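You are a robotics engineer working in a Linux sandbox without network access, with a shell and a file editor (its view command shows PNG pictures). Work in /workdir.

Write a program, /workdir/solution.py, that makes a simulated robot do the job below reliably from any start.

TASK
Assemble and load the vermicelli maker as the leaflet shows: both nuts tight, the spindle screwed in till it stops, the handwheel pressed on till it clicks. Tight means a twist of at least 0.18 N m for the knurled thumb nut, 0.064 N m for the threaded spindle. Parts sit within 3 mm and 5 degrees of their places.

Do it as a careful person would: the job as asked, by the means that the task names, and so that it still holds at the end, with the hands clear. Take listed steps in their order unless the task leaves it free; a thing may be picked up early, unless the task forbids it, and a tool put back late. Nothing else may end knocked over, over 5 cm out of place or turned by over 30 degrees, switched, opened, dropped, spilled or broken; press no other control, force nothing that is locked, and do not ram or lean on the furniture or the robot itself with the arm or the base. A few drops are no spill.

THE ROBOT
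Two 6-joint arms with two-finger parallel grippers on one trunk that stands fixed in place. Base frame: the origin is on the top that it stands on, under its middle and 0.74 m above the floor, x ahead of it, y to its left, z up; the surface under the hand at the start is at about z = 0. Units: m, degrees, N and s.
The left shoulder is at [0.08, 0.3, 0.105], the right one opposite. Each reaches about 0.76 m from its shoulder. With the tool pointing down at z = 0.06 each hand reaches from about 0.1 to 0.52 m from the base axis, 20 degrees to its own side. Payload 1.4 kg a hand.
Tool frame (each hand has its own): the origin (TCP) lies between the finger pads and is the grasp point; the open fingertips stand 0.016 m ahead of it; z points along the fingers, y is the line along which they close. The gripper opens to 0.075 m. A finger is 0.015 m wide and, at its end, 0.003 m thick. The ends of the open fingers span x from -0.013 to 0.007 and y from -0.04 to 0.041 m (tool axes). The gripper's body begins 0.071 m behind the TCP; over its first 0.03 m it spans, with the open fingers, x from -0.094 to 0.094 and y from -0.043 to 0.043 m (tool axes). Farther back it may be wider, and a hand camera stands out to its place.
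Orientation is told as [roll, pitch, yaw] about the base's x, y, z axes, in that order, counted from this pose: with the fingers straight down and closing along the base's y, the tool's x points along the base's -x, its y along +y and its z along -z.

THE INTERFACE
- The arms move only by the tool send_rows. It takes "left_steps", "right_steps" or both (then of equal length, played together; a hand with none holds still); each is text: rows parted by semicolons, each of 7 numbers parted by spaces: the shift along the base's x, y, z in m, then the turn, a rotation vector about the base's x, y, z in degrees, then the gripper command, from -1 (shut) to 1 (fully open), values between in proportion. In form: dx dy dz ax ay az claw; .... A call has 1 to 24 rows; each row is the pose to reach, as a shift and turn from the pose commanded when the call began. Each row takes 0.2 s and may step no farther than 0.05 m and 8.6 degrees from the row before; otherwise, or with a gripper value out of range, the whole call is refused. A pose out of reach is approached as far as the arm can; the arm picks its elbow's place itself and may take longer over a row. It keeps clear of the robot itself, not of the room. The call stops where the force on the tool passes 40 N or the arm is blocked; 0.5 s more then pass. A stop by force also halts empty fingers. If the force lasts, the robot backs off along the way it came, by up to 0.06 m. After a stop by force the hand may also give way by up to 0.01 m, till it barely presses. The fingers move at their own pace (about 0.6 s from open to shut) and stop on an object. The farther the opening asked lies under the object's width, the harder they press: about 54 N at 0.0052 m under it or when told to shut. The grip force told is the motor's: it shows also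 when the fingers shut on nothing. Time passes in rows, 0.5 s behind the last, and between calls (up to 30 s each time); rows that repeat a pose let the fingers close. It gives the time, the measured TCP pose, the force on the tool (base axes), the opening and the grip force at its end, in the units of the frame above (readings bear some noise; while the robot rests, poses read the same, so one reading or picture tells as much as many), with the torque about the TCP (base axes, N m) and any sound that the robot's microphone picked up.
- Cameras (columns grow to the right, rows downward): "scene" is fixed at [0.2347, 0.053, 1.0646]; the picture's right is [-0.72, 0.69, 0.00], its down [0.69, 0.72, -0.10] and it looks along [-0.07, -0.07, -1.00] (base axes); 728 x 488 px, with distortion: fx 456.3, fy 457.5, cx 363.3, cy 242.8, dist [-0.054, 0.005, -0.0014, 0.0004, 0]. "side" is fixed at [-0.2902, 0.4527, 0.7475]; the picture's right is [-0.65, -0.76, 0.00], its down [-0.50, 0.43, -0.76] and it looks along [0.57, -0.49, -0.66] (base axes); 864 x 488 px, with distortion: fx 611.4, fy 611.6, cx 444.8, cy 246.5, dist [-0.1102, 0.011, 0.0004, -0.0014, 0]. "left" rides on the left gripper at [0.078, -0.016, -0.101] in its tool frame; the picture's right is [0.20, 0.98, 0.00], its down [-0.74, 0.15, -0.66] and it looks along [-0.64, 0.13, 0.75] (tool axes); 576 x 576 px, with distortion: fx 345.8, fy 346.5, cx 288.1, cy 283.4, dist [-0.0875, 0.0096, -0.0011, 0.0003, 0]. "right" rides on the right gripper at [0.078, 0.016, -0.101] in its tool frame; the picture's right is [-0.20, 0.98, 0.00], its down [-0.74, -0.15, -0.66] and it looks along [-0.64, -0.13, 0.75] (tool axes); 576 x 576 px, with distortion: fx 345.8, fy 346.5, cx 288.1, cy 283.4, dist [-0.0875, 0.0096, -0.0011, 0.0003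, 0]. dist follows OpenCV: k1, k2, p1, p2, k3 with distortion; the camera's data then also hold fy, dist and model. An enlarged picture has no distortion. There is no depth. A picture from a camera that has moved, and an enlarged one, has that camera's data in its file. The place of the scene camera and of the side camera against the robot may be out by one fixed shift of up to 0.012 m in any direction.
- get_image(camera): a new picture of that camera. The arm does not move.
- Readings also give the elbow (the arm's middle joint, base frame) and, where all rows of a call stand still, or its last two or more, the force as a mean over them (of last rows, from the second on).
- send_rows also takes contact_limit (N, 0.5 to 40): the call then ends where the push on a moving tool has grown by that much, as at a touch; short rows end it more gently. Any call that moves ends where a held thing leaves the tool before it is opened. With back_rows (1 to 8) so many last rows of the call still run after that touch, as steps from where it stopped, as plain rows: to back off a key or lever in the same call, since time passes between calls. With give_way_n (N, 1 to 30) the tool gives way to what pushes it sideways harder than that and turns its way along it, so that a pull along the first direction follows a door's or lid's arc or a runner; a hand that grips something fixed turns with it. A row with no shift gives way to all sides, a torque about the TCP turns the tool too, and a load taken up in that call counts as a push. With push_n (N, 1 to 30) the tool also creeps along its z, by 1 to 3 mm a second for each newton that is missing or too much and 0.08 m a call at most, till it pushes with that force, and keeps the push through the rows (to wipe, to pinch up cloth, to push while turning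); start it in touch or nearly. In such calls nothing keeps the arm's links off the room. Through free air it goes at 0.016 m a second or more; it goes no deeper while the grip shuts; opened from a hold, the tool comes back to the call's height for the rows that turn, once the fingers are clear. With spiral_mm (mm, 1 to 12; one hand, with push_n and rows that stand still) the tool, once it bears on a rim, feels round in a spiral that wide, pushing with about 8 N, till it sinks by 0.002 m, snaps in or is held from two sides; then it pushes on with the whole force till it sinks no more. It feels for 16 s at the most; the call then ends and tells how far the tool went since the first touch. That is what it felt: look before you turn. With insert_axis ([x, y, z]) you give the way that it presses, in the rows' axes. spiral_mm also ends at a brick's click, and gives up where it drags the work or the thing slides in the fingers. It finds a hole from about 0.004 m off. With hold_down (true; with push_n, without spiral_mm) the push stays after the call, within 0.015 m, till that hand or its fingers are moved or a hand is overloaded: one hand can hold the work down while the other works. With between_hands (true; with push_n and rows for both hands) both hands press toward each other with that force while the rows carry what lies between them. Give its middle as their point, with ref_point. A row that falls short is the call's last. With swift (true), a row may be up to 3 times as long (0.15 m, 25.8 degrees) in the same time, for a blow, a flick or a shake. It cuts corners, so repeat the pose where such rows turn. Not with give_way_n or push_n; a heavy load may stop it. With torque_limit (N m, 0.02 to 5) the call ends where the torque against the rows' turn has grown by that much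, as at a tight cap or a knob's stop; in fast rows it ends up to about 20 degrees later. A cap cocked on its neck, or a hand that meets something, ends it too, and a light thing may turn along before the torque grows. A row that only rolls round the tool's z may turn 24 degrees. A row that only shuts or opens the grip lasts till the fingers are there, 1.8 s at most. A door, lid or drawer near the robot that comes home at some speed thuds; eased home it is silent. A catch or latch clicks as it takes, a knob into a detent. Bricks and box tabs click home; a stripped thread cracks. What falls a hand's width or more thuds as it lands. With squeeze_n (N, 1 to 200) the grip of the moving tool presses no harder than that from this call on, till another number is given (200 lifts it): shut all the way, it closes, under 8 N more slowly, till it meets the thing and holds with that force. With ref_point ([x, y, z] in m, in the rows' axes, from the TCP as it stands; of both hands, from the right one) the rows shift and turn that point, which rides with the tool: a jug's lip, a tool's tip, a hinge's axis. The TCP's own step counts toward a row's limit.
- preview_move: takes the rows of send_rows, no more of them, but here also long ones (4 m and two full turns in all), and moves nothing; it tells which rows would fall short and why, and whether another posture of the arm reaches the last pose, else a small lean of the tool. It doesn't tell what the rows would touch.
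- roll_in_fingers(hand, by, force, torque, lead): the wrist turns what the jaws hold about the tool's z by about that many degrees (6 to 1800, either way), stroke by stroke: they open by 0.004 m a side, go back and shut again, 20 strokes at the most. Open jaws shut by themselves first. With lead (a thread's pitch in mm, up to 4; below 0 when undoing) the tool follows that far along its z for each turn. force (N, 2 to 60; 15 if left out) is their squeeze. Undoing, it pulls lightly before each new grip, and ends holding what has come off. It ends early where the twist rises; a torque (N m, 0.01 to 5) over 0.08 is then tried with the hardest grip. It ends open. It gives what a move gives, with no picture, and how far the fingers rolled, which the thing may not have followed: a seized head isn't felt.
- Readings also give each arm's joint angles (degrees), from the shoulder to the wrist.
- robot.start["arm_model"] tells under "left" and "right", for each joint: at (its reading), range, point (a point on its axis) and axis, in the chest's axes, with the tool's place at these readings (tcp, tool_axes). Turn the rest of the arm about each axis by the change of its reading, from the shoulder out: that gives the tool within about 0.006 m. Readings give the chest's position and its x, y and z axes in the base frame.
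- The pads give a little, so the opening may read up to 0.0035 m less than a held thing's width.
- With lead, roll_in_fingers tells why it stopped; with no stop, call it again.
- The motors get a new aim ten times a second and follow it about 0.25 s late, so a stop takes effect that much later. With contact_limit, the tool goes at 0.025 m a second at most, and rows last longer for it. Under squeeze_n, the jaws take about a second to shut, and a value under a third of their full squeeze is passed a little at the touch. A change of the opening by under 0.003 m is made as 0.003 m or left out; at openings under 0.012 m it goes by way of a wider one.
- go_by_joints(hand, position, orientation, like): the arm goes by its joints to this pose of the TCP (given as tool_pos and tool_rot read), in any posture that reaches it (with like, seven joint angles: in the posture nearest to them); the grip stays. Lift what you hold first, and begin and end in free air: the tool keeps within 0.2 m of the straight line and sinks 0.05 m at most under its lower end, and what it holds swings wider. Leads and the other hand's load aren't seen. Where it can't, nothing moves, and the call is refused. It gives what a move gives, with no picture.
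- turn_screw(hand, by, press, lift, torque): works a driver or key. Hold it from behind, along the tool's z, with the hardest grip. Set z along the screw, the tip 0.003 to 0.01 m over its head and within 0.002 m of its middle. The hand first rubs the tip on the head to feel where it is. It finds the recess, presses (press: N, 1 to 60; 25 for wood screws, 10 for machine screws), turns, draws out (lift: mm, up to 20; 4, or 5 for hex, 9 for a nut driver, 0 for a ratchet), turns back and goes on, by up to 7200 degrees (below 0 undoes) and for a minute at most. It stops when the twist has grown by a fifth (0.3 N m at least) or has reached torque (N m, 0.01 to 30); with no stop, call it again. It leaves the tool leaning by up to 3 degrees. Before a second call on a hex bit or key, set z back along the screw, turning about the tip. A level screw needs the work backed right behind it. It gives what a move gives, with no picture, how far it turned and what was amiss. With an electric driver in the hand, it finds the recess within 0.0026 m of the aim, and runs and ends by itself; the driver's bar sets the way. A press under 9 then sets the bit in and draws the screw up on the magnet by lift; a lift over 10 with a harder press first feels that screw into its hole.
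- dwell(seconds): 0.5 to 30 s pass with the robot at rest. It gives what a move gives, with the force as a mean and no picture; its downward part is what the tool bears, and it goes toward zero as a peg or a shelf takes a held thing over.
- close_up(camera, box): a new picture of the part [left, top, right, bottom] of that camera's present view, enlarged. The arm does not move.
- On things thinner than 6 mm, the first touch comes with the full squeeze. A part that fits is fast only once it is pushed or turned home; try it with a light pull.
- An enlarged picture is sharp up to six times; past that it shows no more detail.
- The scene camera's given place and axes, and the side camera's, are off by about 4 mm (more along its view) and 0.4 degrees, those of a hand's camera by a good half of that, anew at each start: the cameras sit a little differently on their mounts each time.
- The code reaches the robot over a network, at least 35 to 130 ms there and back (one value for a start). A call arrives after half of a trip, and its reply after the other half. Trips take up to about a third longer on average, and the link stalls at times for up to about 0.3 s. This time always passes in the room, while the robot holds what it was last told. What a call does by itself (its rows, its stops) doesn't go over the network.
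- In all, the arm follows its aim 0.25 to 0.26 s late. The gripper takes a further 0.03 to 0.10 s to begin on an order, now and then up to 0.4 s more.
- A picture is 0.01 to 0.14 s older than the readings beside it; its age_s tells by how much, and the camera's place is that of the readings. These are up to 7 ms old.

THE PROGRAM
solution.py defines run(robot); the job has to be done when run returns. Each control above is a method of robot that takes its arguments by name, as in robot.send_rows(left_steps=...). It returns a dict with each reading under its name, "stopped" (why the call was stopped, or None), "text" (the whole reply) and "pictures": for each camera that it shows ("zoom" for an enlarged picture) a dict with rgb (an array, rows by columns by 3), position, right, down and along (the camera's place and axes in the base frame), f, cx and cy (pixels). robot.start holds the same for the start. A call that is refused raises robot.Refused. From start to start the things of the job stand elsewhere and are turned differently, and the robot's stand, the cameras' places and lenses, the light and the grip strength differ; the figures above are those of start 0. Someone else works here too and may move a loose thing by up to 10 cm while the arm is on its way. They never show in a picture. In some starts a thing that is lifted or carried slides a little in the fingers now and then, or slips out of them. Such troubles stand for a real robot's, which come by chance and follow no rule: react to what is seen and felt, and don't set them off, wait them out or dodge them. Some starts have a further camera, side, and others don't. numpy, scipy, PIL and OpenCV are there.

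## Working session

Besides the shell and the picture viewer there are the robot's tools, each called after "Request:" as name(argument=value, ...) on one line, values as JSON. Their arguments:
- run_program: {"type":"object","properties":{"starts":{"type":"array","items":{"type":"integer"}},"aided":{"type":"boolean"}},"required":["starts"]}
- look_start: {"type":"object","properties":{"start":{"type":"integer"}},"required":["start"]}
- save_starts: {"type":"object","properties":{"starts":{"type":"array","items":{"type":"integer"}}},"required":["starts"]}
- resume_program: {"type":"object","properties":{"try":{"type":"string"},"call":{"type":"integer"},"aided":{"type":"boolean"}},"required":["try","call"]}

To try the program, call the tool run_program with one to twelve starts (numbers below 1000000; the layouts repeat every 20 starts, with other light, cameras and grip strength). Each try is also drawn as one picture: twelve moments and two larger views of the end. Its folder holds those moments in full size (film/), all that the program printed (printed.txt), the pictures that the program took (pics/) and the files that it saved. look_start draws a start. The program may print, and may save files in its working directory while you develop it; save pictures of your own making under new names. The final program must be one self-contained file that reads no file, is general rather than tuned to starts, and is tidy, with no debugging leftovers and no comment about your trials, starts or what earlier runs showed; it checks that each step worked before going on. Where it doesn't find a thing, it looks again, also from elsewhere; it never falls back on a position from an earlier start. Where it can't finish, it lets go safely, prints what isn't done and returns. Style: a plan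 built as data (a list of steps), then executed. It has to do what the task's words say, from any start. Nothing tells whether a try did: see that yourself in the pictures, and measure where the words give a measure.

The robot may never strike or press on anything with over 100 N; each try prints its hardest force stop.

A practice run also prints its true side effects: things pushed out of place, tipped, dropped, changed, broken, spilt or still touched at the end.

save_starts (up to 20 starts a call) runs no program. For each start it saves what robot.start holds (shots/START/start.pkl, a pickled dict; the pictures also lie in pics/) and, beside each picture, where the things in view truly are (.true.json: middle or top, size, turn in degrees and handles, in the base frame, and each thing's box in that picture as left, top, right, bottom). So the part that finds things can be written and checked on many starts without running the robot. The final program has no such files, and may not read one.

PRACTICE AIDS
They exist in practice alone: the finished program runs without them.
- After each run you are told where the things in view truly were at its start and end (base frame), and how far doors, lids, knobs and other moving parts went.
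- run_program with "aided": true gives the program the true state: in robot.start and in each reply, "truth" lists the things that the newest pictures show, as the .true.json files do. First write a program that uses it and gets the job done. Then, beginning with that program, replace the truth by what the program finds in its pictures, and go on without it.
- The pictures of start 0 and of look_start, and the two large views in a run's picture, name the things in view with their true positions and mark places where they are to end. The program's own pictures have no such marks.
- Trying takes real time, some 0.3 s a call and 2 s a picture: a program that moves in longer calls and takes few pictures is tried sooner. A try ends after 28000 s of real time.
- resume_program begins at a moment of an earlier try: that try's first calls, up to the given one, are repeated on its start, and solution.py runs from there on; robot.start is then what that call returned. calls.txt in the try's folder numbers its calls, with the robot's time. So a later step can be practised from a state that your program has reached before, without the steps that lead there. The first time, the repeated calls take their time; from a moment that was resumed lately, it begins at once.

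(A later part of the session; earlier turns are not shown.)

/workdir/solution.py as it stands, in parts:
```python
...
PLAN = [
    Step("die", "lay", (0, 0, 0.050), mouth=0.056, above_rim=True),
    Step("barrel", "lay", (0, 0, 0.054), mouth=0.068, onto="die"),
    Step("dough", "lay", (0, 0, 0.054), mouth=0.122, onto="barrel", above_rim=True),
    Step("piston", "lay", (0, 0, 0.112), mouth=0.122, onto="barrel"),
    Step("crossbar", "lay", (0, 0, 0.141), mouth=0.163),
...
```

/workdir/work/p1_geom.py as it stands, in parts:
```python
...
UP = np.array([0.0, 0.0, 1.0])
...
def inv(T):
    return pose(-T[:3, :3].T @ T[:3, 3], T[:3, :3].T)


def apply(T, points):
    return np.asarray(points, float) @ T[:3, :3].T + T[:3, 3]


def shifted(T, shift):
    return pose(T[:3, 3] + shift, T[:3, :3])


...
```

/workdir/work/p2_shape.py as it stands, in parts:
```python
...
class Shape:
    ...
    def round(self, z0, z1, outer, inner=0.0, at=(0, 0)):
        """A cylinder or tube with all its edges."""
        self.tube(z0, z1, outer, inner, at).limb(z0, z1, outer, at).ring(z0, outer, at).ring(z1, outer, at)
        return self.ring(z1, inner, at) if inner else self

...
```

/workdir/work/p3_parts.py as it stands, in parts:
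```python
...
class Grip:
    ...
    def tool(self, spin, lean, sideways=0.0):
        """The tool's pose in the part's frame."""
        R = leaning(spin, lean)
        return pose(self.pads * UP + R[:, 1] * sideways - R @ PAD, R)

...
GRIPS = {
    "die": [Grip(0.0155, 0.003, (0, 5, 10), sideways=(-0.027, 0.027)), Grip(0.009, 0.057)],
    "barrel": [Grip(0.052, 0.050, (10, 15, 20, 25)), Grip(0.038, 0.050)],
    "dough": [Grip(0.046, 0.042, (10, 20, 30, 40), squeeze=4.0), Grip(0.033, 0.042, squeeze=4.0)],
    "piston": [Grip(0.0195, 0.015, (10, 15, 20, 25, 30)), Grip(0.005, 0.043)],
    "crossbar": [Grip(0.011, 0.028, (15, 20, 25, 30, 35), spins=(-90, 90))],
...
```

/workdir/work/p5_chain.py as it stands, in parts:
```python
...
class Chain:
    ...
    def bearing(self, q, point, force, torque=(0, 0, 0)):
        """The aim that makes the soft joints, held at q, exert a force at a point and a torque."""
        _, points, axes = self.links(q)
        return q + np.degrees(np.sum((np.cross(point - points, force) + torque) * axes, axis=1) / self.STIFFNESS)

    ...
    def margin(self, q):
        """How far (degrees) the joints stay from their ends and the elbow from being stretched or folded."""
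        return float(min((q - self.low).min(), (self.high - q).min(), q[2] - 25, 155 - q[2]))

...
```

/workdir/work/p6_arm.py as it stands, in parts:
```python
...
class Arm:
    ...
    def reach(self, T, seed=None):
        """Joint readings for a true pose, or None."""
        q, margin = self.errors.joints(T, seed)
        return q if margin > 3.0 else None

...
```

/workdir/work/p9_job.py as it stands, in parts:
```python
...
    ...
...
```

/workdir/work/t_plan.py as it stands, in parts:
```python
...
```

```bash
    grip: Grip
    T: np.ndarray
    tool: np.ndarray


def comfort(arm, joints):
    return 0.0002 * min(12, *(arm.chain.margin(q) for q in joints)) - 0.00002 * abs(joints[0][5])


def within_wrist(arm, tool):
    """A quick test that leaves out the attitudes which face the arm's own foot."""
    outward = unit(tool[:2, 3] - arm.chain.base[:2])
    return outward @ tool[:2, 2] > -0.7 and np.hypot(*tool[:2, 2]) - outward @ tool[:2, 0] > -0.4


class Planner:
    """Rates the ways to pick up, put in and set down the part of one step."""

    def __init__(self, cell, step):
        self.cell, self.step, self.shape = cell, step, SHAPES[step.kind]

    @property
    def centre(self):
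        """Where the opening for the part is, in the stand's frame."""
        step, under = self.step, self.cell.mounted.get(self.step.onto)
        if under is None:
            return np.array([0.0, step.side, step.mouth])
        axis = under.T[:3, 2] if step.onto == "barrel" else UP
        return under.T[:3, 3] + axis * (step.mouth - under.T[2, 3]) / axis[2]

    def lowest(self, grip, held):
        """How deep the hand may carry the part."""
        fingers = apply(inv(held), hand_skin(round(1000 * grip.width), 1, 3))
        over_rim = fingers[np.hypot(*fingers[:, :2].T) < self.shape.high[0] + 0.012, 2].min()
        return max(self.step.place, self.step.mouth - over_rim + 0.0015) if self.step.above_rim else self.step.place

    def placing(self, arm, grip, held, without=()):
        """How well the arm can put the part in, and the tool's pose over the mouth at the best turn about its axis."""
        cell, step, best = self.cell, self.step, (-np.inf, None)
        obstacles = cell.obstacles(arm, without, with_arm=False)
        centre, lowest = self.centre, self.lowest(grip, held)
        for spin in (0, 180) if step.kind == "crossbar" else range(-180, 180, 10):
            high, low = (cell.stand @ pose([*centre[:2], z], rot([0, 0, spin])) @ inv(held) for z in (step.mouth + HOVER, lowest))
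            joints = arm.reach_all([shifted(high, 0.012 * UP), low]) if within_wrist(arm, high) else None
            if joints:
                room = min(arm.clearance(q, obstacles, gap=grip.opening(NARROW), spacing=6, loaded=False) for q in joints)
                pushing = arm.chain.margin(arm.chain.bearing(joints[1], apply(cell.stand, centre), -step.force * UP))
                worth = min(room, 0.016) + comfort(arm, joints) + 0.0005 * min(pushing - 3, 0)
                best = max(best, (worth, high), key=lambda o: o[0])
        return best

    def picking(self, arm, grip, T, tool, obstacles):
        """How well the arm can take a part that lies at T."""
        goal = T @ tool
        if goal[2, 2] > -0.45 or not within_wrist(arm, goal):
            return -np.inf
        joints = arm.reach_all([goal, goal @ pose([0, 0, -0.045]), shifted(goal, 0.035 * UP)])
        if not joints:
            return -np.inf
        room = min(arm.clearance(q, obstacles, gap=grip.opening(more), spacing=6)
                   for q, more in ((joints[0], WIDE), (joints[0], 0.0), (joints[1], WIDE)))
        return min(room, 0.016) + comfort(arm, joints) - 0.004 * abs(goal[2, 1])

    def pickings(self, arm, part, usual):
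        """For each grip and lean, usual or not, the best way round the part."""
        obstacles = self.cell.obstacles(arm, [part], with_arm=False)
        ends = [part.T] + [turned(part.T, 180 * part.T[:3, 0], part.middle)] * (part.kind in REVERSIBLE)
        for grip, T in itertools.product(GRIPS[part.kind], ends):
            leans = grip.leans if usual else [lean for lean in range(-170, 181, 10) if lean not in grip.leans]
            for lean, sideways in itertools.product(leans, grip.sideways):
                tools = [grip.tool(spin, lean, sideways) for spin in grip.spins]
                fingers = apply(tools[0], hand_skin(round(1000 * grip.opening(0.006)), arm.mirror, 3))
                if usual or self.shape.distance(fingers).min() > 0.001:
                    worth, tool = max(((self.picking(arm, grip, T, tool, obstacles), tool) for tool in tools), key=lambda o: o[0])
                    if worth > ENOUGH_ROOM:
                        log('    picking', arm.side, grip.pads, lean, sideways, mm(worth)) if DBG.get('verbose') else None #dbg
                        yield Hold(worth, arm, grip, T, tool)

    def direct_hold(self, part):
        """The hold that suits both the picking and the placing, if there is one."""
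        options = []
        arms = sorted(self.cell.arms, key=lambda a: np.linalg.norm(a.chain.base - part.middle))
        for arm, usual in itertools.product(arms, (True, False)):
            for hold in self.pickings(arm, part, usual):
                placing = self.placing(arm, hold.grip, inv(hold.tool), [part])[0] if hold.tool[2, 2] < 0.2 else -np.inf
                if placing > ENOUGH_ROOM:
                    options.append((min(hold.worth, placing) + 0.2 * (hold.worth + placing) + 0.003 * hold.tool[2, 2] ** 2, hold))
                    log('  hold', arm.side, hold.grip.pads, round(angle(hold.tool[:3, 2], -UP)), mm(hold.worth), mm(placing)) #dbg
            if any(worth > 0.013 for worth, _ in options):
                break
        return max(options, key=lambda o: o[0], default=(0, None))[1]

    def attitudes(self, arm, grip, held):
        """The tool's leans at which it can set the part down, each with the part's pose; the most upright first."""
        hand, corners, options = hand_skin(round(1000 * grip.opening(WIDE)), arm.mirror, 10), np.vstack(self.shape.corners), []
        for lean in range(-60, 61, 5):
            T = pose(rotation=leaning(0, lean) @ held[:3, :3])
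            T[:3, 3] = -apply(T, self.shape.middle) * (1, 1, 0) - apply(T, corners)[:, 2].min() * UP
            if (apply(T @ inv(held), hand)[:, 2] + fingertip_allowance(hand)).min() > 0.007:
                options.append(T)
        return sorted(options, key=tilt)

    def laying(self, arm, grip, held, without=()):
        """Where the arm can set the part down most nearly upright, or None."""
        obstacles, spots = self.cell.obstacles(arm, without, with_arm=False), self.cell.free_spots(arm)
        for T, spot, yaw in itertools.product(self.attitudes(arm, grip, held), spots, (0, 30, -30, 60, -60, 90, -90)):
            place = pose(spot, rot([0, 0, heading(spot - arm.chain.base) + yaw])) @ T
            tool = place @ inv(held)
            joints = arm.reach_all([tool, shifted(tool, 0.03 * UP), tool @ pose([0, 0, -0.04])])
            if joints and all(arm.clearance(q, obstacles, gap=grip.opening(WIDE), loaded=False) > 0.007 for q in joints):
                return place
        return None

    def turning_hold(self, part):
        """The hold with which a part can be set down most nearly upright, if that is any gain."""
        holds = [hold for arm in self.cell.arms for usual in (True, False) for hold in self.pickings(arm, part, usual)]
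        bounds = [min(map(tilt, self.attitudes(hold.arm, hold.grip, inv(hold.tool))), default=180) for hold in holds]
        best, least = None, np.inf
        for bound, hold in sorted(zip(bounds, holds), key=lambda o: o[0] - 1000 * o[1].worth):
            place = self.laying(hold.arm, hold.grip, inv(hold.tool), [part]) if bound - 1000 * hold.worth < least else None
            if place is not None and tilt(place) < max(tilt(hold.T) - 30, 12) and tilt(place) - 1000 * hold.worth < least:
                best, least = hold, tilt(place) - 1000 * hold.worth
                log('  turning', hold.arm.side, hold.grip.pads, round(angle(hold.tool[:3, 2], -UP)), mm(hold.worth), round(tilt(place)), mm(place[:3, 3])) #dbg
        return best


class Strokes:
    """Turns a part on its thread, stroke by stroke, with the hand swinging about the thread's axis."""

    SQUEEZE_PER_TWIST = 90.0

    def __init__(self, planner, arm):
        self.planner, self.arm, self.cell, step = planner, arm, planner.cell, planner.step
        self.grip = GRIPS[step.kind][0]
        self.open = self.grip.opening(0.011)
        obstacles = Group(self.cell.things(without=[self.cell.mounted[step.part]]))
        home = heading(apply(inv(self.cell.stand), arm.chain.base) - planner.centre) + 180
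        options = [(-np.inf, None, 0, 0)]
        for lean in range(20, 46, 5):
            self.hold, run = self.grip.tool(0, lean), []
            for spin in home + np.arange(-110, 111, 5):
                joints = [arm.errors.joints(self.tool(spin, z)) for z in (step.place, step.mouth + 0.002)]
                free = all(margin > 5 for _, margin in joints) and arm.clearance(joints[0][0], obstacles, gap=self.open) > 0.008
                run = run + [spin] if free else []
                if run:
                    options.append((min(run[-1] - run[0], 130) - 0.5 * lean, self.hold, run[-1], max(run[0], run[-1] - 130)))
        self.worth, self.hold, self.first, self.last = max(options, key=lambda o: o[0])
        self.spin = self.middle = (self.first + self.last) / 2
        self.height, self.advance = step.mouth, step.pitch * (self.first - self.last) / 360

    def tool(self, spin, height):
        return self.cell.stand @ pose([*self.planner.centre[:2], height], rot([0, 0, spin])) @ self.hold

    def arc(self, spin, stride, descent=0.0):
        """Rows that swing the hand on to another turn, sinking on the way."""
        count, rows = int(abs(spin - self.spin) / stride) + 2, [self.arm.aim]
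        for turn, z in zip(np.linspace(self.spin, spin, count), self.height - np.linspace(0, descent, count)):
            rows.append(self.arm.errors.joints(self.tool(turn, z), rows[-1])[0])
        self.spin, self.height = spin, self.height - descent
        return rows[1:]

    def turn(self, count, squeeze):
        """Quick strokes with a light grip, which slips once the part is home."""
        for _ in range(count):
            back = self.arc(self.first, 17)
            forth = self.arc(self.last, 17, np.clip(self.height - self.planner.step.place, 0, self.advance))
            self.arm.follow(back + [back[-1]] + forth, [self.open] * (len(back) + 1) + [0.0] * len(forth), swift=True, squeeze_n=squeeze)
            log('    stroke', mm(self.height), mm(self.arm.gap), self.arm.reading[self.arm.side + '_moment']) #dbg
        self.release()

    def release(self):
        self.arm.grip(self.open)
        self.arm.follow(self.arc(self.middle, 7))

    def resistance(self):
        """The torque against a slow turn, as the motors tell it."""
        torques = []
        for _ in range(3):
            self.arm.follow(self.arc(self.spin - 8, 1.0))
            torques.append(self.arm.reading[self.arm.side + "_moment"][2])
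        log('    resistance', torques, mm(self.arm.gap), self.arm.reading[self.arm.side + '_grasp_force']) #dbg
        return np.mean(torques[1:])

    def tighten(self, twist):
        """Turn slowly with a grip that slips at about this twist. Gives the twist that was felt beyond the arm's friction."""
        felt = []
        for opening in (self.open, 0.0):
            self.arm.follow(self.arc(self.middle + 14, 7))
            self.arm.grip(opening, squeeze_n=self.SQUEEZE_PER_TWIST * twist)
            felt.append(self.resistance())
        self.release()
        return felt[1] - felt[0]


# ---------------------------------------------------------------- carrying out a step

class Worker:
    """Carries out one step with whichever arm suits it; the other arm watches."""

    ATTEMPTS = 8

    def __init__(self, survey, step):
        self.survey, self.cell, self.step = survey, survey.cell, step
        self.planner, self.shape = Planner(survey.cell, step), SHAPES[step.kind]
        self.arm = self.part = self.grip = None
        self.over_stand = False

    def carry_out(self):
        """Do the step; when something goes wrong, go on from wherever the part then is."""
        for attempt in range(self.ATTEMPTS):
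            try:
                if attempt:
                    self.recover()
                return getattr(self, self.step.action)()
            except Trouble as trouble:
                print(f"{self.step.action} the {self.step.part}: {trouble}")
                log('TROUBLE', trouble) #dbg
        raise Trouble(f"{self.ATTEMPTS} attempts failed")

    @property
    def holding(self):
        return self.arm is not None and self.arm.load is not None

    def recover(self):
        """Get both arms into free room, and find out whether the part is still in the fingers."""
        cell = self.cell
        if self.holding and not (self.gripped() and self.see_load()):
            self.arm.load = None
        if self.arm and not self.holding:
            self.arm.grip(max(self.arm.opening, self.grip.opening(NARROW)))
        elif self.over_stand:
            self.rise()
        for arm in cell.arms:
            arm.back_off()
        self.survey.find_stand()

    # ------------------------------------------------ picking up and setting down

    @property
    def look(self):
        """The part's shape as it shows now: the fingers flatten a soft one."""
        if self.holding and self.grip.squeeze < 10:
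            return Squashed(self.shape, self.arm.held[1, :3], np.clip(self.arm.gap / self.grip.width, 0.7, 1.0))
        return self.shape

    def gripped(self):
        return -0.25 * self.grip.width - 0.001 < self.arm.gap - self.grip.width < 0.004

    def see_part(self, search):
        """Fit the lying part in a new picture of the working hand."""
        cell, part = self.cell, self.part
        view = self.arm.eye.zoom(around(part.middle, part.radius + search + 0.005))
        blockers = cell.hands(self.arm.eye) + cell.things(without=[part], with_cloth=False)
        prior = stiffness((0.005, 0.005, 0.003), 5.0)
        found = fit(self.shape, fit(self.shape, part.T, [view], prior, blockers, search).T, [view], prior, blockers, coarse=2)
        if found.score < 0.65 and search > 0.01:
            other = identify(part.kind, found.T, view, blockers, cell.supports())
            other = fit(self.shape, other.T, [view], prior, blockers, coarse=2)
            found = max(found, other, key=lambda f: f.score + 0.03 * (f is found))
        log('  see', part.kind, round(found.score, 2), found.count, dd(found.T, part.T), 'z', mm(found.T[2, 3]), 'tilt', round(tilt(found.T), 1)); keep('see' + part.kind, self.shape, found.T, [view], blockers) #dbg
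        if found.score < 0.4:
            self.survey.disproved.append(cell.loose.pop(part.name))
            raise Trouble("it is not where it was")
        part.T, part.eye = found.T, self.arm.eye

    def see_load(self):
        """Fit the held part in the picture of its own hand. Gives whether it is there."""
        arm = self.arm
        T = arm.T @ arm.held
        view = arm.eye.zoom(around(apply(T, self.shape.middle), self.part.radius + 0.012))
        blockers = self.cell.hands(arm.eye, without=arm.load) + self.cell.things(with_cloth=False)
        prior = stiffness((0.003, 0.001, 0.003), (2.0, 8.0, 2.0), arm.T)
        found = fit_in_depth(self.look, T, [view], prior, blockers, view.eye, (-0.005, 0, 0.005))
        if found.score < 0.55:
            slid = [turned(shifted(T, -drop * UP), by * arm.T[:3, 1], apply(arm.T, PAD)) for drop in (0, 0.005, 0.01) for by in (-15, 0, 15)]
            found = max([found] + [fit(self.look, guess, [view], prior, blockers) for guess in slid], key=lambda f: f.score + 0.05 * (f is found))
        log('  load', self.part.kind, round(found.score, 2), found.count, dd(inv(arm.T) @ found.T, arm.held), 'gap', mm(arm.gap)); keep('load' + self.part.kind, self.look, found.T, [view], blockers) #dbg
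        if found.score > 0.35:
            arm.held = inv(arm.T) @ found.T
        return found.score > 0.35

    def approach(self, hold):
        """Bring the open hand over the part and look at it. Gives whether the hold still suits."""
        cell, arm = self.cell, hold.arm
        self.arm, self.grip, self.part.T = arm, hold.grip, hold.T
        cell.tuck(cell.other(arm))
        arm.grip(self.grip.opening(WIDE))
        over = (arm.reach(hold.T @ hold.tool @ pose([0, 0, -back])) for back in (0.1, 0.08, 0.06, 0.045))
        arm.travel(next(q for q in over if q is not None))
        self.see_part(0.015)
        worth = self.planner.picking(arm, self.grip, self.part.T, hold.tool, cell.obstacles(arm, [self.part], with_arm=False))
        log('  worth', mm(hold.worth), mm(worth)) #dbg
        return worth > min(hold.worth - 0.003, 0.009)

    def close_on(self, hold):
        cell, arm, part = self.cell, self.arm, self.part
        arm.glide(part.T @ hold.tool @ pose([0, 0, -0.035]))
        self.see_part(0.004)
        tool = part.T @ hold.tool
        arm.settle(tool @ pose([0, 0, -0.025]), within=0.002)
        arm.ease(arm.line(tool, 14))
        arm.grip(0.0, squeeze_n=self.grip.squeeze)
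        arm.follow([arm.aim] * 3)
        log('  gap', mm(arm.gap), arm.reading[arm.side + '_grasp_force'], dd(arm.T, tool)) #dbg
        if not self.gripped():
            arm.grip(self.grip.opening(WIDE))
            arm.glide(tool @ pose([0, 0, -0.04]))
            raise Trouble("the fingers missed it")
        arm.load, arm.held = cell.loose.pop(part.name), inv(hold.tool)
        in_holder = part.kind == "spindle" and tilt(part.T) < 20
        arm.follow(arm.line(shifted(tool, 0.045 * part.T[:3, 2] if in_holder else 0.035 * UP), 8))
        if not (self.gripped() and self.see_load()):
            raise Trouble("it did not come along")

    def set_down(self):
        """Put the held part on a free spot, as nearly upright as the arm can."""
        arm = self.arm
        place = self.planner.laying(arm, self.grip, arm.held)
        if place is None:
            raise Trouble("no room to set it down")
        arm.travel(arm.reach(shifted(place @ inv(arm.held), 0.03 * UP)))
        arm.settle(shifted(place @ inv(arm.held), 0.015 * UP), within=0.002)
        arm.ease(arm.pressing(arm.line(place @ inv(arm.held), 12), 0.5))
        log('  set down', dd(arm.T @ arm.held, place), round(tilt(place))) #dbg
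        arm.grip(self.grip.opening(WIDE))
        self.part.T, self.part.eye, arm.load = levelled(place, place[:3, 3]) if tilt(place) < 40 else place, None, None
        self.cell.add_loose(self.part)
        arm.glide(arm.T @ pose([0, 0, -0.04]))

    def locate(self):
        """Make sure that a part of this step's kind is known, and that the other parts still lie where they did."""
        cell, survey, kind = self.cell, self.survey, self.step.kind
        if survey.review() or kind in survey.missing():
            survey.look_over()
        if self.over_stand and kind in survey.missing():
            self.search_stand()
        self.over_stand = False
        if not cell.lying(kind) and self.step.part not in cell.mounted:
            survey.search(kind)
            if not cell.lying(kind):
                raise Trouble("it can't be found")

    def fetch(self):
        """Take the part so that it can be put in, standing it up first where it lies badly."""
        cell, planner = self.cell, self.planner
        for _ in range(8):
            if self.holding:
                if planner.placing(self.arm, self.grip, self.arm.held)[0] > 0.002:
                    return
                self.set_down()
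            self.locate()
            if self.step.part in cell.mounted:
                return
            self.part = min(cell.lying(self.step.kind), key=lambda t: tilt(t.T))
            direct = planner.direct_hold(self.part)
            hold = direct or planner.turning_hold(self.part)
            if hold is None:
                self.survey.disproved.append(cell.loose.pop(self.part.name))
                raise Trouble("no way to take it")
            if self.approach(hold):
                self.close_on(hold)
                if not direct:
                    self.set_down()
        raise Trouble("it can't be taken the right way")

    # ------------------------------------------------ watching the work at the stand

    def post_watcher(self, joints):
        """Bring the other hand's camera to where it sees the mouth from another side, clear of these postures."""
        cell, arm, watcher = self.cell, self.arm, self.cell.other(self.arm)
        target = apply(cell.stand, self.planner.centre)
        obstacles = Group(cell.things() + [piece for q in [arm.q, *joints] for piece in arm.body(q)])
        hiding = Group(cell.things(without=[self.part]) + arm.body(joints[0]))
        wanted = target + HOVER * UP + self.shape.edges(UP, 0.008)[0]
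        own_ray = apply(arm.errors.true(joints[0]), arm.mount[:3, 3]) - target

        def worth(option):
            q, camera = option
            apart = np.sin(np.radians(angle((camera - target) * (1, 1, 0), own_ray * (1, 1, 0))))
            return (1 - hiding.hides(wanted, camera, 0.001).mean() + 0.6 * apart - np.linalg.norm(camera - target)
                    + 10 * comfort(watcher, [q]))

        options = sorted(cell.viewpoints(watcher, target, (0.27, 0.32, 0.37), (20, 32, 44)), key=worth, reverse=True)
        q = next((q for q, _ in options if watcher.clearance(q, obstacles) > 0.03), None)
        if q is None:
            raise Trouble("no place to watch from")
        watcher.grip(FULL_OPENING)
        watcher.travel(q)

    def pictures(self, wide):
        """Close pictures of the mouth from both hands, placed in the stand's frame."""
        cell, views = self.cell, []
        for eye in (cell.other(self.arm).eye, self.arm.eye):
            if wide:
                eye.stand = None
                found = cell.see_stand(eye, [view := eye.zoom(cell.stand_corners())], 0.012)
                log('  wide', eye.name, round(found.score, 2), found.count, dd(found.T, cell.stand)); keep('wide' + eye.name, cell.assembly(), found.T, [view], cell.hands(eye)) #dbg
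                if found.score < 0.4:
                    raise Trouble("the stand is not where it was")
                eye.stand = found.T
            middle = apply(eye.stand, self.planner.centre + 0.25 * self.shape.high[2] * UP)
            view = eye.zoom(around(middle, max(0.045, self.part.radius + 0.012)))
            found = cell.see_stand(eye, [view], loose=(0.001, 0.15, 0.3))
            log('  near', eye.name, round(found.score, 2), found.count, dd(found.T, eye.stand)); keep('near' + eye.name, cell.assembly(), found.T, [view], cell.hands(eye)) #dbg
            if found.score < 0.45 and not wide:
                return self.pictures(True)
            eye.stand, view.T = found.T, inv(found.T) @ view.T
            views.append(view)
        cell.stand = self.arm.eye.stand
        return views

    def measure(self, views, guesses, depths=(0,)):
        """The best fit of the part in the pictures, in the stand's frame."""
        cell, arm = self.cell, self.arm
        hand = hand_shape(round(arm.gap * 1000), arm.mirror, False), inv(cell.stand) @ arm.T
        blockers = [(cell.assembly(without=[self.part]), np.eye(4)), hand]
        fits = [fit_in_depth(self.look, T, views, stiffness(0.003, 4.0), blockers, views[1].eye, depths) for T in guesses]
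        found = max(fits, key=lambda f: f.score)
        log('  part', round(found.score, 2), found.count, dd(found.T, guesses[0]), 'at', mm(found.T[:3, 3] - self.planner.centre), 'tilt', round(tilt(found.T), 1)); keep('part' + self.part.kind, self.look, found.T, views, blockers) #dbg
        return found

    def sight(self, wide=False):
        """Measure with both hand cameras where the part is in the stand's frame."""
        arm, views = self.arm, self.pictures(wide)
        guess = inv(self.cell.stand) @ arm.T @ arm.held if self.holding else self.part.T
        found = self.measure(views, [guess])
        if wide or found.score < 0.6:
            found = max(found, self.measure(views, [guess], (-0.008, -0.004, 0.004, 0.008)), key=lambda f: f.score)
        if found.score < 0.35:
            raise Trouble("it is lost from sight")
        self.part.T = found.T
        if self.holding:
            arm.held = inv(arm.T) @ self.cell.stand @ found.T
        return found.T

    def seated(self, T):
        off = T[:3, 3] - [*self.planner.centre[:2], self.step.place]
        return np.hypot(*off[:2]) < 0.004 and abs(off[2]) < 0.0025 and tilt(T) < 4.5

    def search_stand(self):
        """Look for a part that was let go at the mouth: it may be in its place or lie askew there."""
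        cell, step, centre = self.cell, self.step, self.planner.centre
        q = self.arm.reach(shifted(self.hover, 0.03 * UP))
        q = self.arm.reach(self.hover) if q is None else q
        self.arm.grip(FULL_OPENING)
        self.post_watcher([q])
        self.arm.travel(q)
        guesses = [pose([*centre[:2], z]) for z in np.linspace(step.place, step.mouth, 4)]
        guesses += [turned(guesses[-1], by * rot([0, 0, yaw])[:, 0]) for by in (12, 25) for yaw in range(0, 360, 60)]
        found = self.measure(self.pictures(True), guesses)
        if found.score > 0.55 and self.seated(found.T):
            self.part.T, cell.mounted[step.part] = found.T, self.part
        elif found.score > 0.55:
            self.part.T = cell.stand @ found.T
            cell.add_loose(self.part)

    # ------------------------------------------------ putting in

    @property
    def height(self):
        """How high the held part's foot is in the stand's frame, by the arm's readings."""
        return (inv(self.cell.stand) @ self.arm.T @ self.arm.held)[2, 3]

    def tool_for(self, height):
        """The tool's pose that has the held part upright over the mouth, its foot at this height."""
        arm, stand = self.arm, self.cell.stand
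        T = levelled(inv(stand) @ arm.T @ arm.held, [*self.planner.centre[:2], height])
        if self.step.kind == "crossbar":
            T = turned(T, [0, 0, -wrap(heading(T[:3, 0]), 180)])
        return stand @ T @ inv(arm.held)

    def line_up(self, wide):
        """Hover the part just over the mouth, by sight."""
        for attempt in range(3):
            T = self.sight(wide and not attempt)
            off = np.linalg.norm(T[:2, 3] - self.planner.centre[:2])
            if off < 0.001 and tilt(T) < 1.0 and T[2, 3] < self.step.mouth + HOVER + 0.002:
                break
            self.arm.settle(self.tool_for(self.step.mouth + HOVER))

    def bring(self):
        arm = self.arm
        self.hover = self.planner.placing(arm, self.grip, arm.held)[1]
        q = arm.reach(shifted(self.hover, 0.012 * UP))
        self.post_watcher([q])
        self.over_stand = True
        arm.travel(q)
        if not (self.gripped() and self.see_load()):
            raise Trouble("it was lost on the way")
        self.line_up(True)

    def lower(self, height, force=0.0):
        arm = self.arm
        goal = self.tool_for(height)
        count = int(np.clip(np.linalg.norm(goal[:3, 3] - arm.T[:3, 3]) / 0.0012, 6, 16))
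        arm.ease(arm.pressing(arm.line(goal, count, arm.q), force))
        log('  lowered', dd(arm.T, goal), arm.reading[arm.side + '_ft_force']) #dbg

    def rise(self):
        """Draw the held part straight up, clear of the mouth."""
        up = self.step.mouth + HOVER - self.height
        if up > 0:
            self.arm.ease(self.arm.line(shifted(self.arm.T, up * UP), 8, self.arm.q))

    def feel(self, radius, force):
        """Rub the part lightly round the mouth, in a spiral out and in again."""
        arm = self.arm
        goal, path = self.tool_for(self.step.mouth - 0.001), [arm.q]
        for share in np.linspace(0, 1, 38):
            offset = radius * np.sin(np.pi * share) * rot([0, 0, 1080 * share])[:, 0]
            path += arm.line(shifted(goal, offset), 1, path[-1])
        arm.ease(arm.pressing(path[1:], force))
        log('  felt', dd(arm.T, goal), arm.reading[arm.side + '_ft_force']) #dbg

    def work_down(self, height, within):
        """Lower the held part to a height, rubbing it free where it catches. Gives whether it got there."""
        self.lower(height, 1.0)
        if self.height > height + 0.001:
            self.feel(self.spiral, 2.0)
        return self.sight()[2, 3] < height + within

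    def insert(self):
        """Fetch the part and start it into its opening. Gives whether it is in the fingers; if not, it is in place."""
        step = self.step
        if step.part not in self.cell.mounted:
            self.fetch()
        if not self.holding:
            return False
        self.bring()
        for self.spiral in (0.002, 0.003, 0.002, 0.004):
            if self.work_down(step.mouth - 0.004, 0.002):
                return True
            self.rise()
            self.line_up(False)
        raise Trouble("it does not go in")

    def let_go(self):
        """Open the fingers, draw back and see that the part is in its place."""
        arm, step = self.arm, self.step
        arm.ease([arm.q] * 2, 1.0)
        arm.grip(self.grip.opening(NARROW))
        arm.load = None
        arm.follow(arm.line(arm.errors.true(arm.aim) @ pose([0, 0, -0.02]), 5))
        dropped = pose([*self.part.T[:2, 3], step.place], self.part.T[:3, :3])
        self.cell.mounted[step.part], left, self.part.T = self.part, self.part.T, dropped
        found = self.measure(self.pictures(False), [dropped, left])
        self.part.T = found.T
        if found.score < 0.35 or not self.seated(found.T):
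            del self.cell.mounted[step.part]
            raise Trouble("it is not in its place")

    # ------------------------------------------------ the actions

    def lay(self):
        if self.insert():
            lowest = self.planner.lowest(self.grip, self.arm.held)
            for _ in range(2):
                if self.height > lowest + 0.0008:
                    self.lower(lowest, 0.0 if self.step.above_rim else 1.5)
                    if self.sight()[2, 3] > lowest + 0.002:
                        self.feel(0.002, 3.0)
            self.let_go()

    def press(self):
        if self.insert():
            arm, clicks = self.arm, self.cell.clicks
            for force in np.linspace(3, self.step.force, 8):
                aim = arm.pressing(arm.line(self.tool_for(self.height), 1, arm.q), force)[0]
                arm.follow(arm.trembling(list(np.linspace(arm.aim, aim, 6)[1:]) + [aim] * 4, 1.0, 0.6))
                log('  press', force, mm(self.height), arm.reading[arm.side + '_ft_force'], arm.reading[arm.side + '_moment'], round(arm.chain.margin(aim), 1), dd(arm.T, self.tool_for(self.height))) #dbg
                if self.cell.clicks > clicks:
                    break
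            else:
                raise Trouble("it does not click")
            arm.follow(list(np.linspace(arm.aim, arm.q, 8)))
            self.sight()
            self.let_go()

    def screw(self):
        cell, step, last = self.cell, self.step, self.cell.last_arm
        self.part = cell.mounted[step.part]
        strokes = max((Strokes(self.planner, arm) for arm in cell.arms), key=lambda s: s.worth + 15 * (s.arm is last))
        if strokes.worth < 10:
            raise Trouble("no room to turn it")
        arm, strokes.height = strokes.arm, self.part.T[2, 3]
        self.arm, self.grip = arm, strokes.grip
        log('  strokes', arm.side, round(strokes.first), round(strokes.last), round(angle(strokes.hold[:3, 2], -UP))) #dbg
        if arm is not last:
            cell.tuck(cell.other(arm))
        spins = strokes.middle, *np.linspace(strokes.first, strokes.last, 6)
        self.post_watcher([arm.errors.joints(strokes.tool(spin, strokes.height))[0] for spin in spins])
        arm.grip(strokes.open)
        arm.travel(arm.errors.joints(strokes.tool(strokes.middle, strokes.height) @ pose([0, 0, -0.022]))[0])
        strokes.height = self.sight(True)[2, 3]
        arm.ease(arm.line(strokes.tool(strokes.middle, strokes.height), 8))
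        squeeze, twist = 9.0, 0.14 + step.twist
        for _ in range(30):
            before = strokes.height
            strokes.turn(int(np.clip((before - step.place) / strokes.advance + 2, 2, 7)), squeeze)
            self.part.T[2, 3] = strokes.height
            strokes.height = self.sight()[2, 3]
            if strokes.height < step.place + 0.0015:
                felt = strokes.tighten(twist)
                log('  tightened', twist, round(felt, 3)) #dbg
                if felt > 0.05 + step.twist:
                    return arm.follow(arm.line(arm.errors.true(arm.aim) @ pose([0, 0, -0.025]), 5))
                twist = min(1.15 * twist, 0.5)
            elif before - strokes.height < strokes.advance:
                squeeze = min(1.6 * squeeze, 30.0)
        raise Trouble("it does not get tight")


def finish(cell, worker):
    """Set down what is still held and take the hands away."""
    try:
        if worker and worker.holding:
            worker.set_down()
        for arm in cell.arms:
            cell.tuck(arm)
    except Trouble as trouble:
        print(f"the hands could not be cleared: {trouble}")


def run(robot):
    cell = Cell(robot)
    survey, worker, todo = Survey(cell), None, list(PLAN)
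    try:
        survey.begin()
        while todo:
            log('STEP', todo[0].action, todo[0].part); save(cell, survey, f'before_{len(PLAN) - len(todo)}') #dbg
            worker = Worker(survey, todo[0])
            worker.carry_out()
            cell.last_arm = worker.arm
            todo.pop(0)
    except Trouble as trouble:
        print(f"stopped: {trouble}. Not done: " + ", ".join(f"{step.action} the {step.part}" for step in todo))
    finish(cell, worker)
    if not todo:
        print("the vermicelli maker is assembled and loaded")
E
python3 - <<'E'
from ed import *
f='p6_arm.py'
sub(f,'[0.006 * np.clip(1 + hand[:, 2] / 0.025, 0, 1), np.zeros(len(links))]','[fingertip_allowance(hand), np.zeros(len(links))]')
sub(f,'''    # ------------------------------------------------ paths''','''    def reach_all(self, poses):
        """Joint readings for each of some neighbouring poses, or None."""
        joints = []
        for T in poses:
            joints.append(self.reach(T, joints[0] if joints else None))
            if joints[-1] is None:
                return None
        return joints

    # ------------------------------------------------ paths''')
sub('p3_parts.py','''def fingertip_edges''','''def fingertip_allowance(points):
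    """How much nearer to things than the rest of the hand its points may come."""
    return 0.006 * np.clip(1 + points[:, 2] / 0.025, 0, 1)


def fingertip_edges''')
sub('p2_shape.py','''    def cover(self''','''    @property
    def middle(self):
        return (self.low + self.high) / 2

    def cover(self''')
f='p7_cell.py'
sub(f,'apply(self.T, (self.shape.low + self.shape.high) / 2)','apply(self.T, self.shape.middle)')
sub(f,'''    def assembly(self, without=None):
        parts = [(part.shape, part.T) for part in self.mounted.values() if part is not without]''','''    def assembly(self, without=()):
        parts = [(part.shape, part.T) for part in self.mounted.values() if part not in without]''')
sub(f,'[(self.assembly(), self.stand)])','[(self.assembly(without), self.stand)])')
sub(f,'self.robot, self.clicks = robot, 0','self.robot, self.clicks, self.last_arm = robot, 0, None')
f='p8_find.py'
sub(f,'''    middle = (shape.low + shape.high) / 2
    height = -((np.vstack(shape.corners) - middle) @ R[2]).min()
    return pose(view.on_level(pixel, floor + height) - R @ middle, R)''','''    height = -((np.vstack(shape.corners) - shape.middle) @ R[2]).min()
    return pose(view.on_level(pixel, floor + height) - R @ shape.middle, R)''')
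sub(f,'apply(guess, (shape.low + shape.high) / 2)','apply(guess, shape.middle)')
E
cat > t_plan.py <<'E'
from dev import *
import dev,time,os
DBG['verbose']=os.environ.get('V')
NAME={'rack':'spindle board','board':'barrel board','spindle':'threaded spindle','barrel':'press barrel','stand':'maker stand'}
def world(s):
    st=load(f'/workdir/shots/{s}/start.pkl'); things={}
    for f in glob.glob(f'/workdir/shots/{s}/pics/*.true.json'):
        for t in json.load(open(f))['things']: things[t['name'],tuple(t['centre'])]=t
    tr=lambda kind:[t for t in things.values() if t['name'].endswith(NAME.get(kind,kind))]
    cell=Cell(type('R',(),{'start':st})())
    for a in cell.arms: a.q=a.aim=np.array([0,-60,110,80,90,0.]); a.T=a.errors.true(a.q)
    def flat(kind):
        t=tr(kind)[0]; R=rot([0,0,t['yaw']+90]); return pose((np.array(t['centre'])-R@SHAPES[kind].middle)*[1,1,0],R)
    cell.stand=flat('stand')
    for k in ('board','rack','leaflet'): cell.fixed[k]=Thing(k,SHAPES[k],flat(k))
    cell.fixed['wall']=Thing('wall',Shape().block((-900, 0, 0), (1200, 300, 900), edges=False),pose([0,cell.stand[1,3]+.58,0]))
    for n in ('napkin','t-shirt'):
        for t in tr(n)[:1]: cell.fixed[n]=Thing('cloth',Cloth().tube(0,35,70).tube(0,60,45),pose([*t['centre'][:2],0]))
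    for kind in GRIPS:
        for t in tr(kind):
            p=np.array(t['centre']); b=min((cell.fixed[k] for k in ('board','rack')),key=lambda b:np.linalg.norm(b.T[:3,3]-p)); o=(p-b.T[:3,3])[:2]/[.13,.1125]
            out=np.array([np.sign(o[0]),0,0]) if abs(o[0])>abs(o[1]) else np.array([0,np.sign(o[1]),0])
            R=rot([0,0,t['yaw']-90]) if kind=='crossbar' else rot([0,0,t['yaw']+90])@rot([0,90,0]) if t['tilt']>80 else rot(np.cross(UP,out)*t['tilt'])
            if t['tilt']>80: R=rot([0,0,{1:-7,2:-96}.get(s,t['yaw']-90)])@rot([0,90,0])
            cell.add_loose(Thing(kind,SHAPES[kind],pose(p-R@SHAPES[kind].middle,R)))
    return cell
if __name__=='__main__':
  for s in map(int,sys.argv[1:]) if sys.argv[1:] else range(20):
    cell=world(s); out=[]; t00=time.time()
    for step in PLAN:
        P=Planner(cell,step); L=[]; dev.log=lambda *a:L.append(a); t0=time.time()
        if step.action=='screw':
            S=[Strokes(P,a) for a in cell.arms]; out.append('~'+'/'.join(f'{x.first-x.last:.0f}@{angle(x.hold[:3,2],-UP):.0f}' if x.hold is not None else '-' for x in S)); cell.mounted[step.part].T[2,3]=step.place; continue
        if not cell.lying(step.kind): out.append(step.kind+' ?'); cell.mounted[step.part]=Thing(step.kind,SHAPES[step.kind],pose([0,step.side,step.place])); continue
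        part=min(cell.lying(step.kind),key=lambda t:tilt(t.T)); h=P.direct_hold(part); txt=step.kind[:3]+(f'({tilt(part.T):.0f})' if tilt(part.T)>20 else '')
        if h:
            w,hi=P.placing(h.arm,h.grip,inv(h.tool),[part]); txt+=f" {h.arm.side[0]}{angle(h.tool[:3,2],-UP)*-np.sign(h.tool[2,0]):.0f} {h.worth*1e3:.0f}/{w*1e3:.0f}"
            if step.force:
                q=h.arm.reach(shifted(hi,-.015*UP)); txt+=f" m{h.arm.chain.margin(h.arm.chain.bearing(q,apply(cell.stand,P.centre),-38*UP)):.0f}"
        else:
            h=P.turning_hold(part); txt+=' TURN '+str([a[1:] for a in L if 'turning' in a[0]][-1:])
        if time.time()-t0>8: txt+=f' {time.time()-t0:.0f}s'
        if os.environ.get('V'): print(step.part,*L,sep='\n')
        out.append(txt); del cell.loose[part.name]; part.T=pose([0,step.side,step.place]); cell.mounted[step.part]=part
    print(s,f'{time.time()-t00:.0f}s',' | '.join(out),flush=True)
E
(python3 t_plan.py 0 1 2 3 4 5 6 7 8 9 > /tmp/a.txt 2>&1 &  python3 t_plan.py 10 11 12 13 14 15 16 17 18 19 > /tmp/b.txt 2>&1; wait); cat /tmp/a.txt /tmp/b.txt
```

```text
0 20s die l10 16/10 | bar l20 18/18 | dou l30 18/10 | pis l20 18/16 | cro r15 12/16 | nut r15 6/17 | ~120@45/120@25 | nut r10 11/17 | ~120@25/130@20 | spi r30 18/18 | ~110@45/100@35 | han r35 17/15 m-5
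1 30s die l5 16/10 | bar l20 18/18 | dou(90) l-40 5/8 9s | pis l15 18/16 | cro TURN [('right', 0.011, 0, np.float64(12.2), 0, array([ 200. , -500.2,    0. ]))] | nut r10 11/17 | ~130@45/130@20 | nut(52) r80 14/18 | ~130@25/130@25 | spi r30 18/18 | ~120@45/120@45 | han r35 18/17 m-1
2 30s die l10 16/8 | bar l20 17/18 | dou(90) l90 11/13 10s | pis l25 18/16 | cro r25 16/17 | nut r30 10/18 | ~100@45/130@20 | nut r30 12/18 | ~130@40/130@25 | spi r30 18/18 | ~100@45/120@45 | han r35 18/17 m-1
3 20s die l10 16/10 | bar l15 17/17 | dou l30 18/10 | pis l25 16/16 | cro r20 17/16 | nut r15 12/18 | ~120@45/130@20 | nut r30 11/18 | ~130@30/130@30 | spi r30 18/18 | ~110@45/120@40 | han r35 18/17 m-0
4 18s die l10 13/10 | bar l20 18/18 | dou l20 18/10 | pis l15 18/16 | cro r15 12/16 | nut r10 13/17 | ~130@45/130@20 | nut r15 12/17 | ~130@25/130@25 | spi r30 18/18 | ~120@45/120@45 | han r35 18/17 m-1
5 23s die l40 17/10 | bar l20 18/18 | dou l30 18/10 | pis l25 18/16 | cro r25 16/17 | nut r30 10/18 | ~100@45/130@20 | nut r15 12/17 | ~130@40/130@25 | spi r30 18/18 | ~100@45/120@45 | han r35 18/17 m-1
6 17s die l5 16/10 | bar l10 18/18 | dou l20 18/10 | pis l15 18/16 | cro r35 13/18 | nut r10 10/17 | ~130@40/130@20 | nut r15 12/18 | ~130@20/130@20 | spi r30 18/18 | ~90@30/105@35 | han r35 17/16 m-2
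7 19s die l5 16/10 | bar l10 17/17 | dou l20 18/10 | pis l15 18/16 | cro TURN [('right', 0.011, 0, np.float64(10.8), 0, array([ 240. , -499.9,    0. ]))] | nut r15 12/17 | ~130@40/130@25 | nut r20 12/17 | ~130@25/130@40 | spi r30 18/18 | ~120@45/120@45 | han r35 18/17 m-0
8 19s die l-0 14/9 | bar l10 17/18 | dou l20 18/10 | pis l15 18/16 | cro r25 15/17 | nut r15 12/17 | ~130@30/130@30 | nut r25 12/17 | ~130@20/120@40 | spi r35 18/18 | ~120@45/110@40 | han r35 18/16 m-3
9 28s die l-0 17/11 | bar l10 17/18 | dou(90) l-80 17/13 | pis l30 14/15 | cro r25 17/17 | nut r15 12/17 | ~130@30/130@30 | nut r-30 8/9 | ~130@20/120@40 | spi r35 18/18 | ~120@45/110@40 | han r35 18/16 m-3
10 24s die l10 15/8 | bar l20 18/18 | dou l30 18/10 | pis l25 18/16 | cro TURN [('right', 0.011, 15, np.float64(9.4), 0, array([ 180. , -499.8,    0. ]))] | nut r25 10/18 | ~100@45/130@20 | nut(47) r80 14/18 | ~130@40/130@25 | spi r30 18/18 | ~100@45/120@45 | han r35 18/17 m-1
11 21s die l10 16/8 | bar r10 18/17 | dou l30 18/10 | pis l25 18/16 | cro r20 11/16 | nut r10 13/17 | ~100@45/130@20 | nut r15 12/17 | ~130@40/130@25 | spi r30 18/18 | ~100@45/120@45 | han r35 18/17 m-1
12 19s die l-0 16/10 | bar l20 18/18 | dou l20 18/10 | pis l15 18/16 | cro r35 13/18 | nut r15 10/18 | ~130@40/130@20 | nut r15 12/18 | ~130@20/130@20 | spi r30 18/18 | ~90@30/110@35 | han r35 17/16 m-2
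13 22s die l5 16/10 | bar l20 18/18 | dou l20 18/10 | pis l15 18/16 | cro r25 17/18 | nut r15 12/17 | ~130@40/130@25 | nut r20 12/17 | ~130@25/130@40 | spi r30 18/18 | ~120@45/120@45 | han r35 18/17 m-1
14 23s die l20 16/9 | bar l20 17/18 | dou l30 18/10 | pis l20 17/16 | cro r15 13/16 | nut r10 13/17 | ~110@45/130@20 | nut r15 12/18 | ~130@30/130@20 | spi r30 18/18 | ~110@45/110@35 | han r35 17/16 m-3
15 28s die l5 16/10 | bar l20 18/18 | dou(90) l-70 17/12 | pis l15 18/16 | cro r20 12/16 | nut r20 12/18 | ~130@40/130@25 | nut(28) r-20 13/14 | ~130@25/130@40 | spi r30 18/18 | ~120@45/120@45 | han r35 18/17 m-0
16 19s die l5 17/10 | bar l20 18/18 | dou l20 18/10 | pis l15 18/16 | cro TURN [('right', 0.011, 10, np.float64(8.1), 0, array([ 240. , -499.9,    0. ]))] | nut r30 11/18 | ~130@40/130@25 | nut(33) r30 9/18 | ~130@25/130@40 | spi r30 18/18 | ~120@45/120@45 | han r35 18/17 m-1
17 17s die l10 16/10 | bar l20 18/18 | dou l30 18/10 | pis l20 18/16 | cro r25 15/17 | nut r15 12/18 | ~120@45/130@20 | nut r20 12/18 | ~130@30/130@30 | spi r30 18/18 | ~110@45/120@45 | han r30 15/15 m-3
18 18s die l-0 17/11 | bar l10 18/18 | dou l20 18/10 | pis l15 18/16 | cro r20 17/17 | nut r30 10/18 | ~130@35/130@20 | nut r20 12/18 | ~130@20/130@35 | spi r30 18/18 | ~120@45/120@45 | han r35 18/17 m-0
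19 19s die l-0 17/11 | bar l10 18/18 | dou l20 18/10 | pis l15 18/16 | cro r25 10/17 | nut r15 12/17 | ~130@30/130@30 | nut r25 12/17 | ~130@20/120@40 | spi r35 18/18 | ~120@45/110@40 | han r35 18/16 m-3
```

```bash
cd /workdir/work; V=1 python3 t_plan.py 1 | sed -n '/^crossbar/,/^right nut/p' | cut -c1-120; cat > t_x.py <<'E'
from t_plan import *
for s in (1,10):
  cell=world(s); P=Planner(cell,PLAN[4]); g=GRIPS['crossbar'][0]
  for a in cell.arms: print(s,a.side,[(l,round(max(-9,P.placing(a,g,inv(g.tool(90,l)))[0]*1e3))) for l in range(-50,61,10)])
for s in (0,1,6,8,14):
  cell=world(s); P=Planner(cell,PLAN[11]); g=GRIPS['handwheel'][0]
  for a in cell.arms:
    out=[]
    for l in range(-60,71,10):
      w,hi=P.placing(a,g,inv(g.tool(90,l)))
      if hi is not None:
        q=a.reach(shifted(hi,-.015*UP)); out.append((l,round(w*1e3),round(a.chain.margin(a.chain.bearing(q,apply(cell.stand,P.centre),-38*UP)))))
    print(s,a.side,out)
E
python3 t_x.py
```

```text
crossbar
('    picking', 'right', 0.011, 0, 0.0, np.float64(12.2))
('    picking', 'right', 0.011, 10, 0.0, np.float64(7.0))
('    picking', 'right', 0.011, 0, 0.0, np.float64(12.2))
('    picking', 'right', 0.011, 10, 0.0, np.float64(7.0))
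('  turning', 'right', 0.011, 0, np.float64(12.2), 0, array([ 200. , -500.2,    0. ]))
right nut
1 left [(-50, -9), (-40, -9), (-30, -9), (-20, -9), (-10, -9), (0, -9), (10, -9), (20, 17), (30, 18), (40, 18), (50, 18), (60, 18)]
1 right [(-50, -9), (-40, -9), (-30, -9), (-20, -9), (-10, -9), (0, -9), (10, -9), (20, 17), (30, 18), (40, 18), (50, 18), (60, 18)]
10 left [(-50, -9), (-40, -9), (-30, -9), (-20, -9), (-10, -9), (0, -9), (10, -9), (20, -9), (30, 17), (40, 18), (50, 18), (60, 18)]
10 right [(-50, 11), (-40, 14), (-30, 14), (-20, 15), (-10, -9), (0, -9), (10, -9), (20, 16), (30, 17), (40, 17), (50, 17), (60, 17)]
0 left [(-60, 16, 13), (-50, 15, 4), (40, 18, 2), (50, 18, 11), (60, 18, 21), (70, 18, 26)]
0 right [(-60, 16, 9), (-50, 15, 1), (30, 13, -6), (40, 15, -4), (50, 16, -2), (60, 18, 3), (70, 18, 7)]
1 left [(-60, 16, 14), (-50, 15, 6), (30, 13, -6), (40, 18, 3), (50, 18, 11), (60, 18, 21), (70, 18, 22)]
1 right [(-60, 16, 12), (-50, 16, 8), (-40, 14, 0), (30, 15, -3), (40, 18, 1), (50, 18, 6), (60, 18, 13), (70, 18, 12)]
6 left [(-60, 15, 7), (-50, 15, 8), (-40, 14, 0), (30, 14, -4), (40, 18, 3), (50, 18, 11), (60, 18, 19), (70, 18, 19)]
6 right [(-60, 16, 12), (-50, 15, 6), (30, 15, -4), (40, 17, -1), (50, 18, 3), (60, 18, 9), (70, 18, 10)]
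8 left [(-60, 16, 16), (-50, 16, 8), (-40, 14, 0), (30, 15, -3), (40, 18, 3), (50, 18, 9), (60, 18, 17), (70, 18, 16)]
8 right [(-60, 15, 8), (-50, 16, 7), (-40, 13, -2), (40, 18, 2), (50, 18, 11), (60, 18, 21), (70, 18, 25)]
14 left [(-60, 15, 6), (-50, 15, 5), (40, 18, 1), (50, 18, 11), (60, 18, 22), (70, 18, 30)]
14 right [(-60, 16, 13), (-50, 16, 6), (-40, 13, -2), (30, 14, -4), (40, 17, -1), (50, 18, 3), (60, 18, 8), (70, 18, 10)]
```

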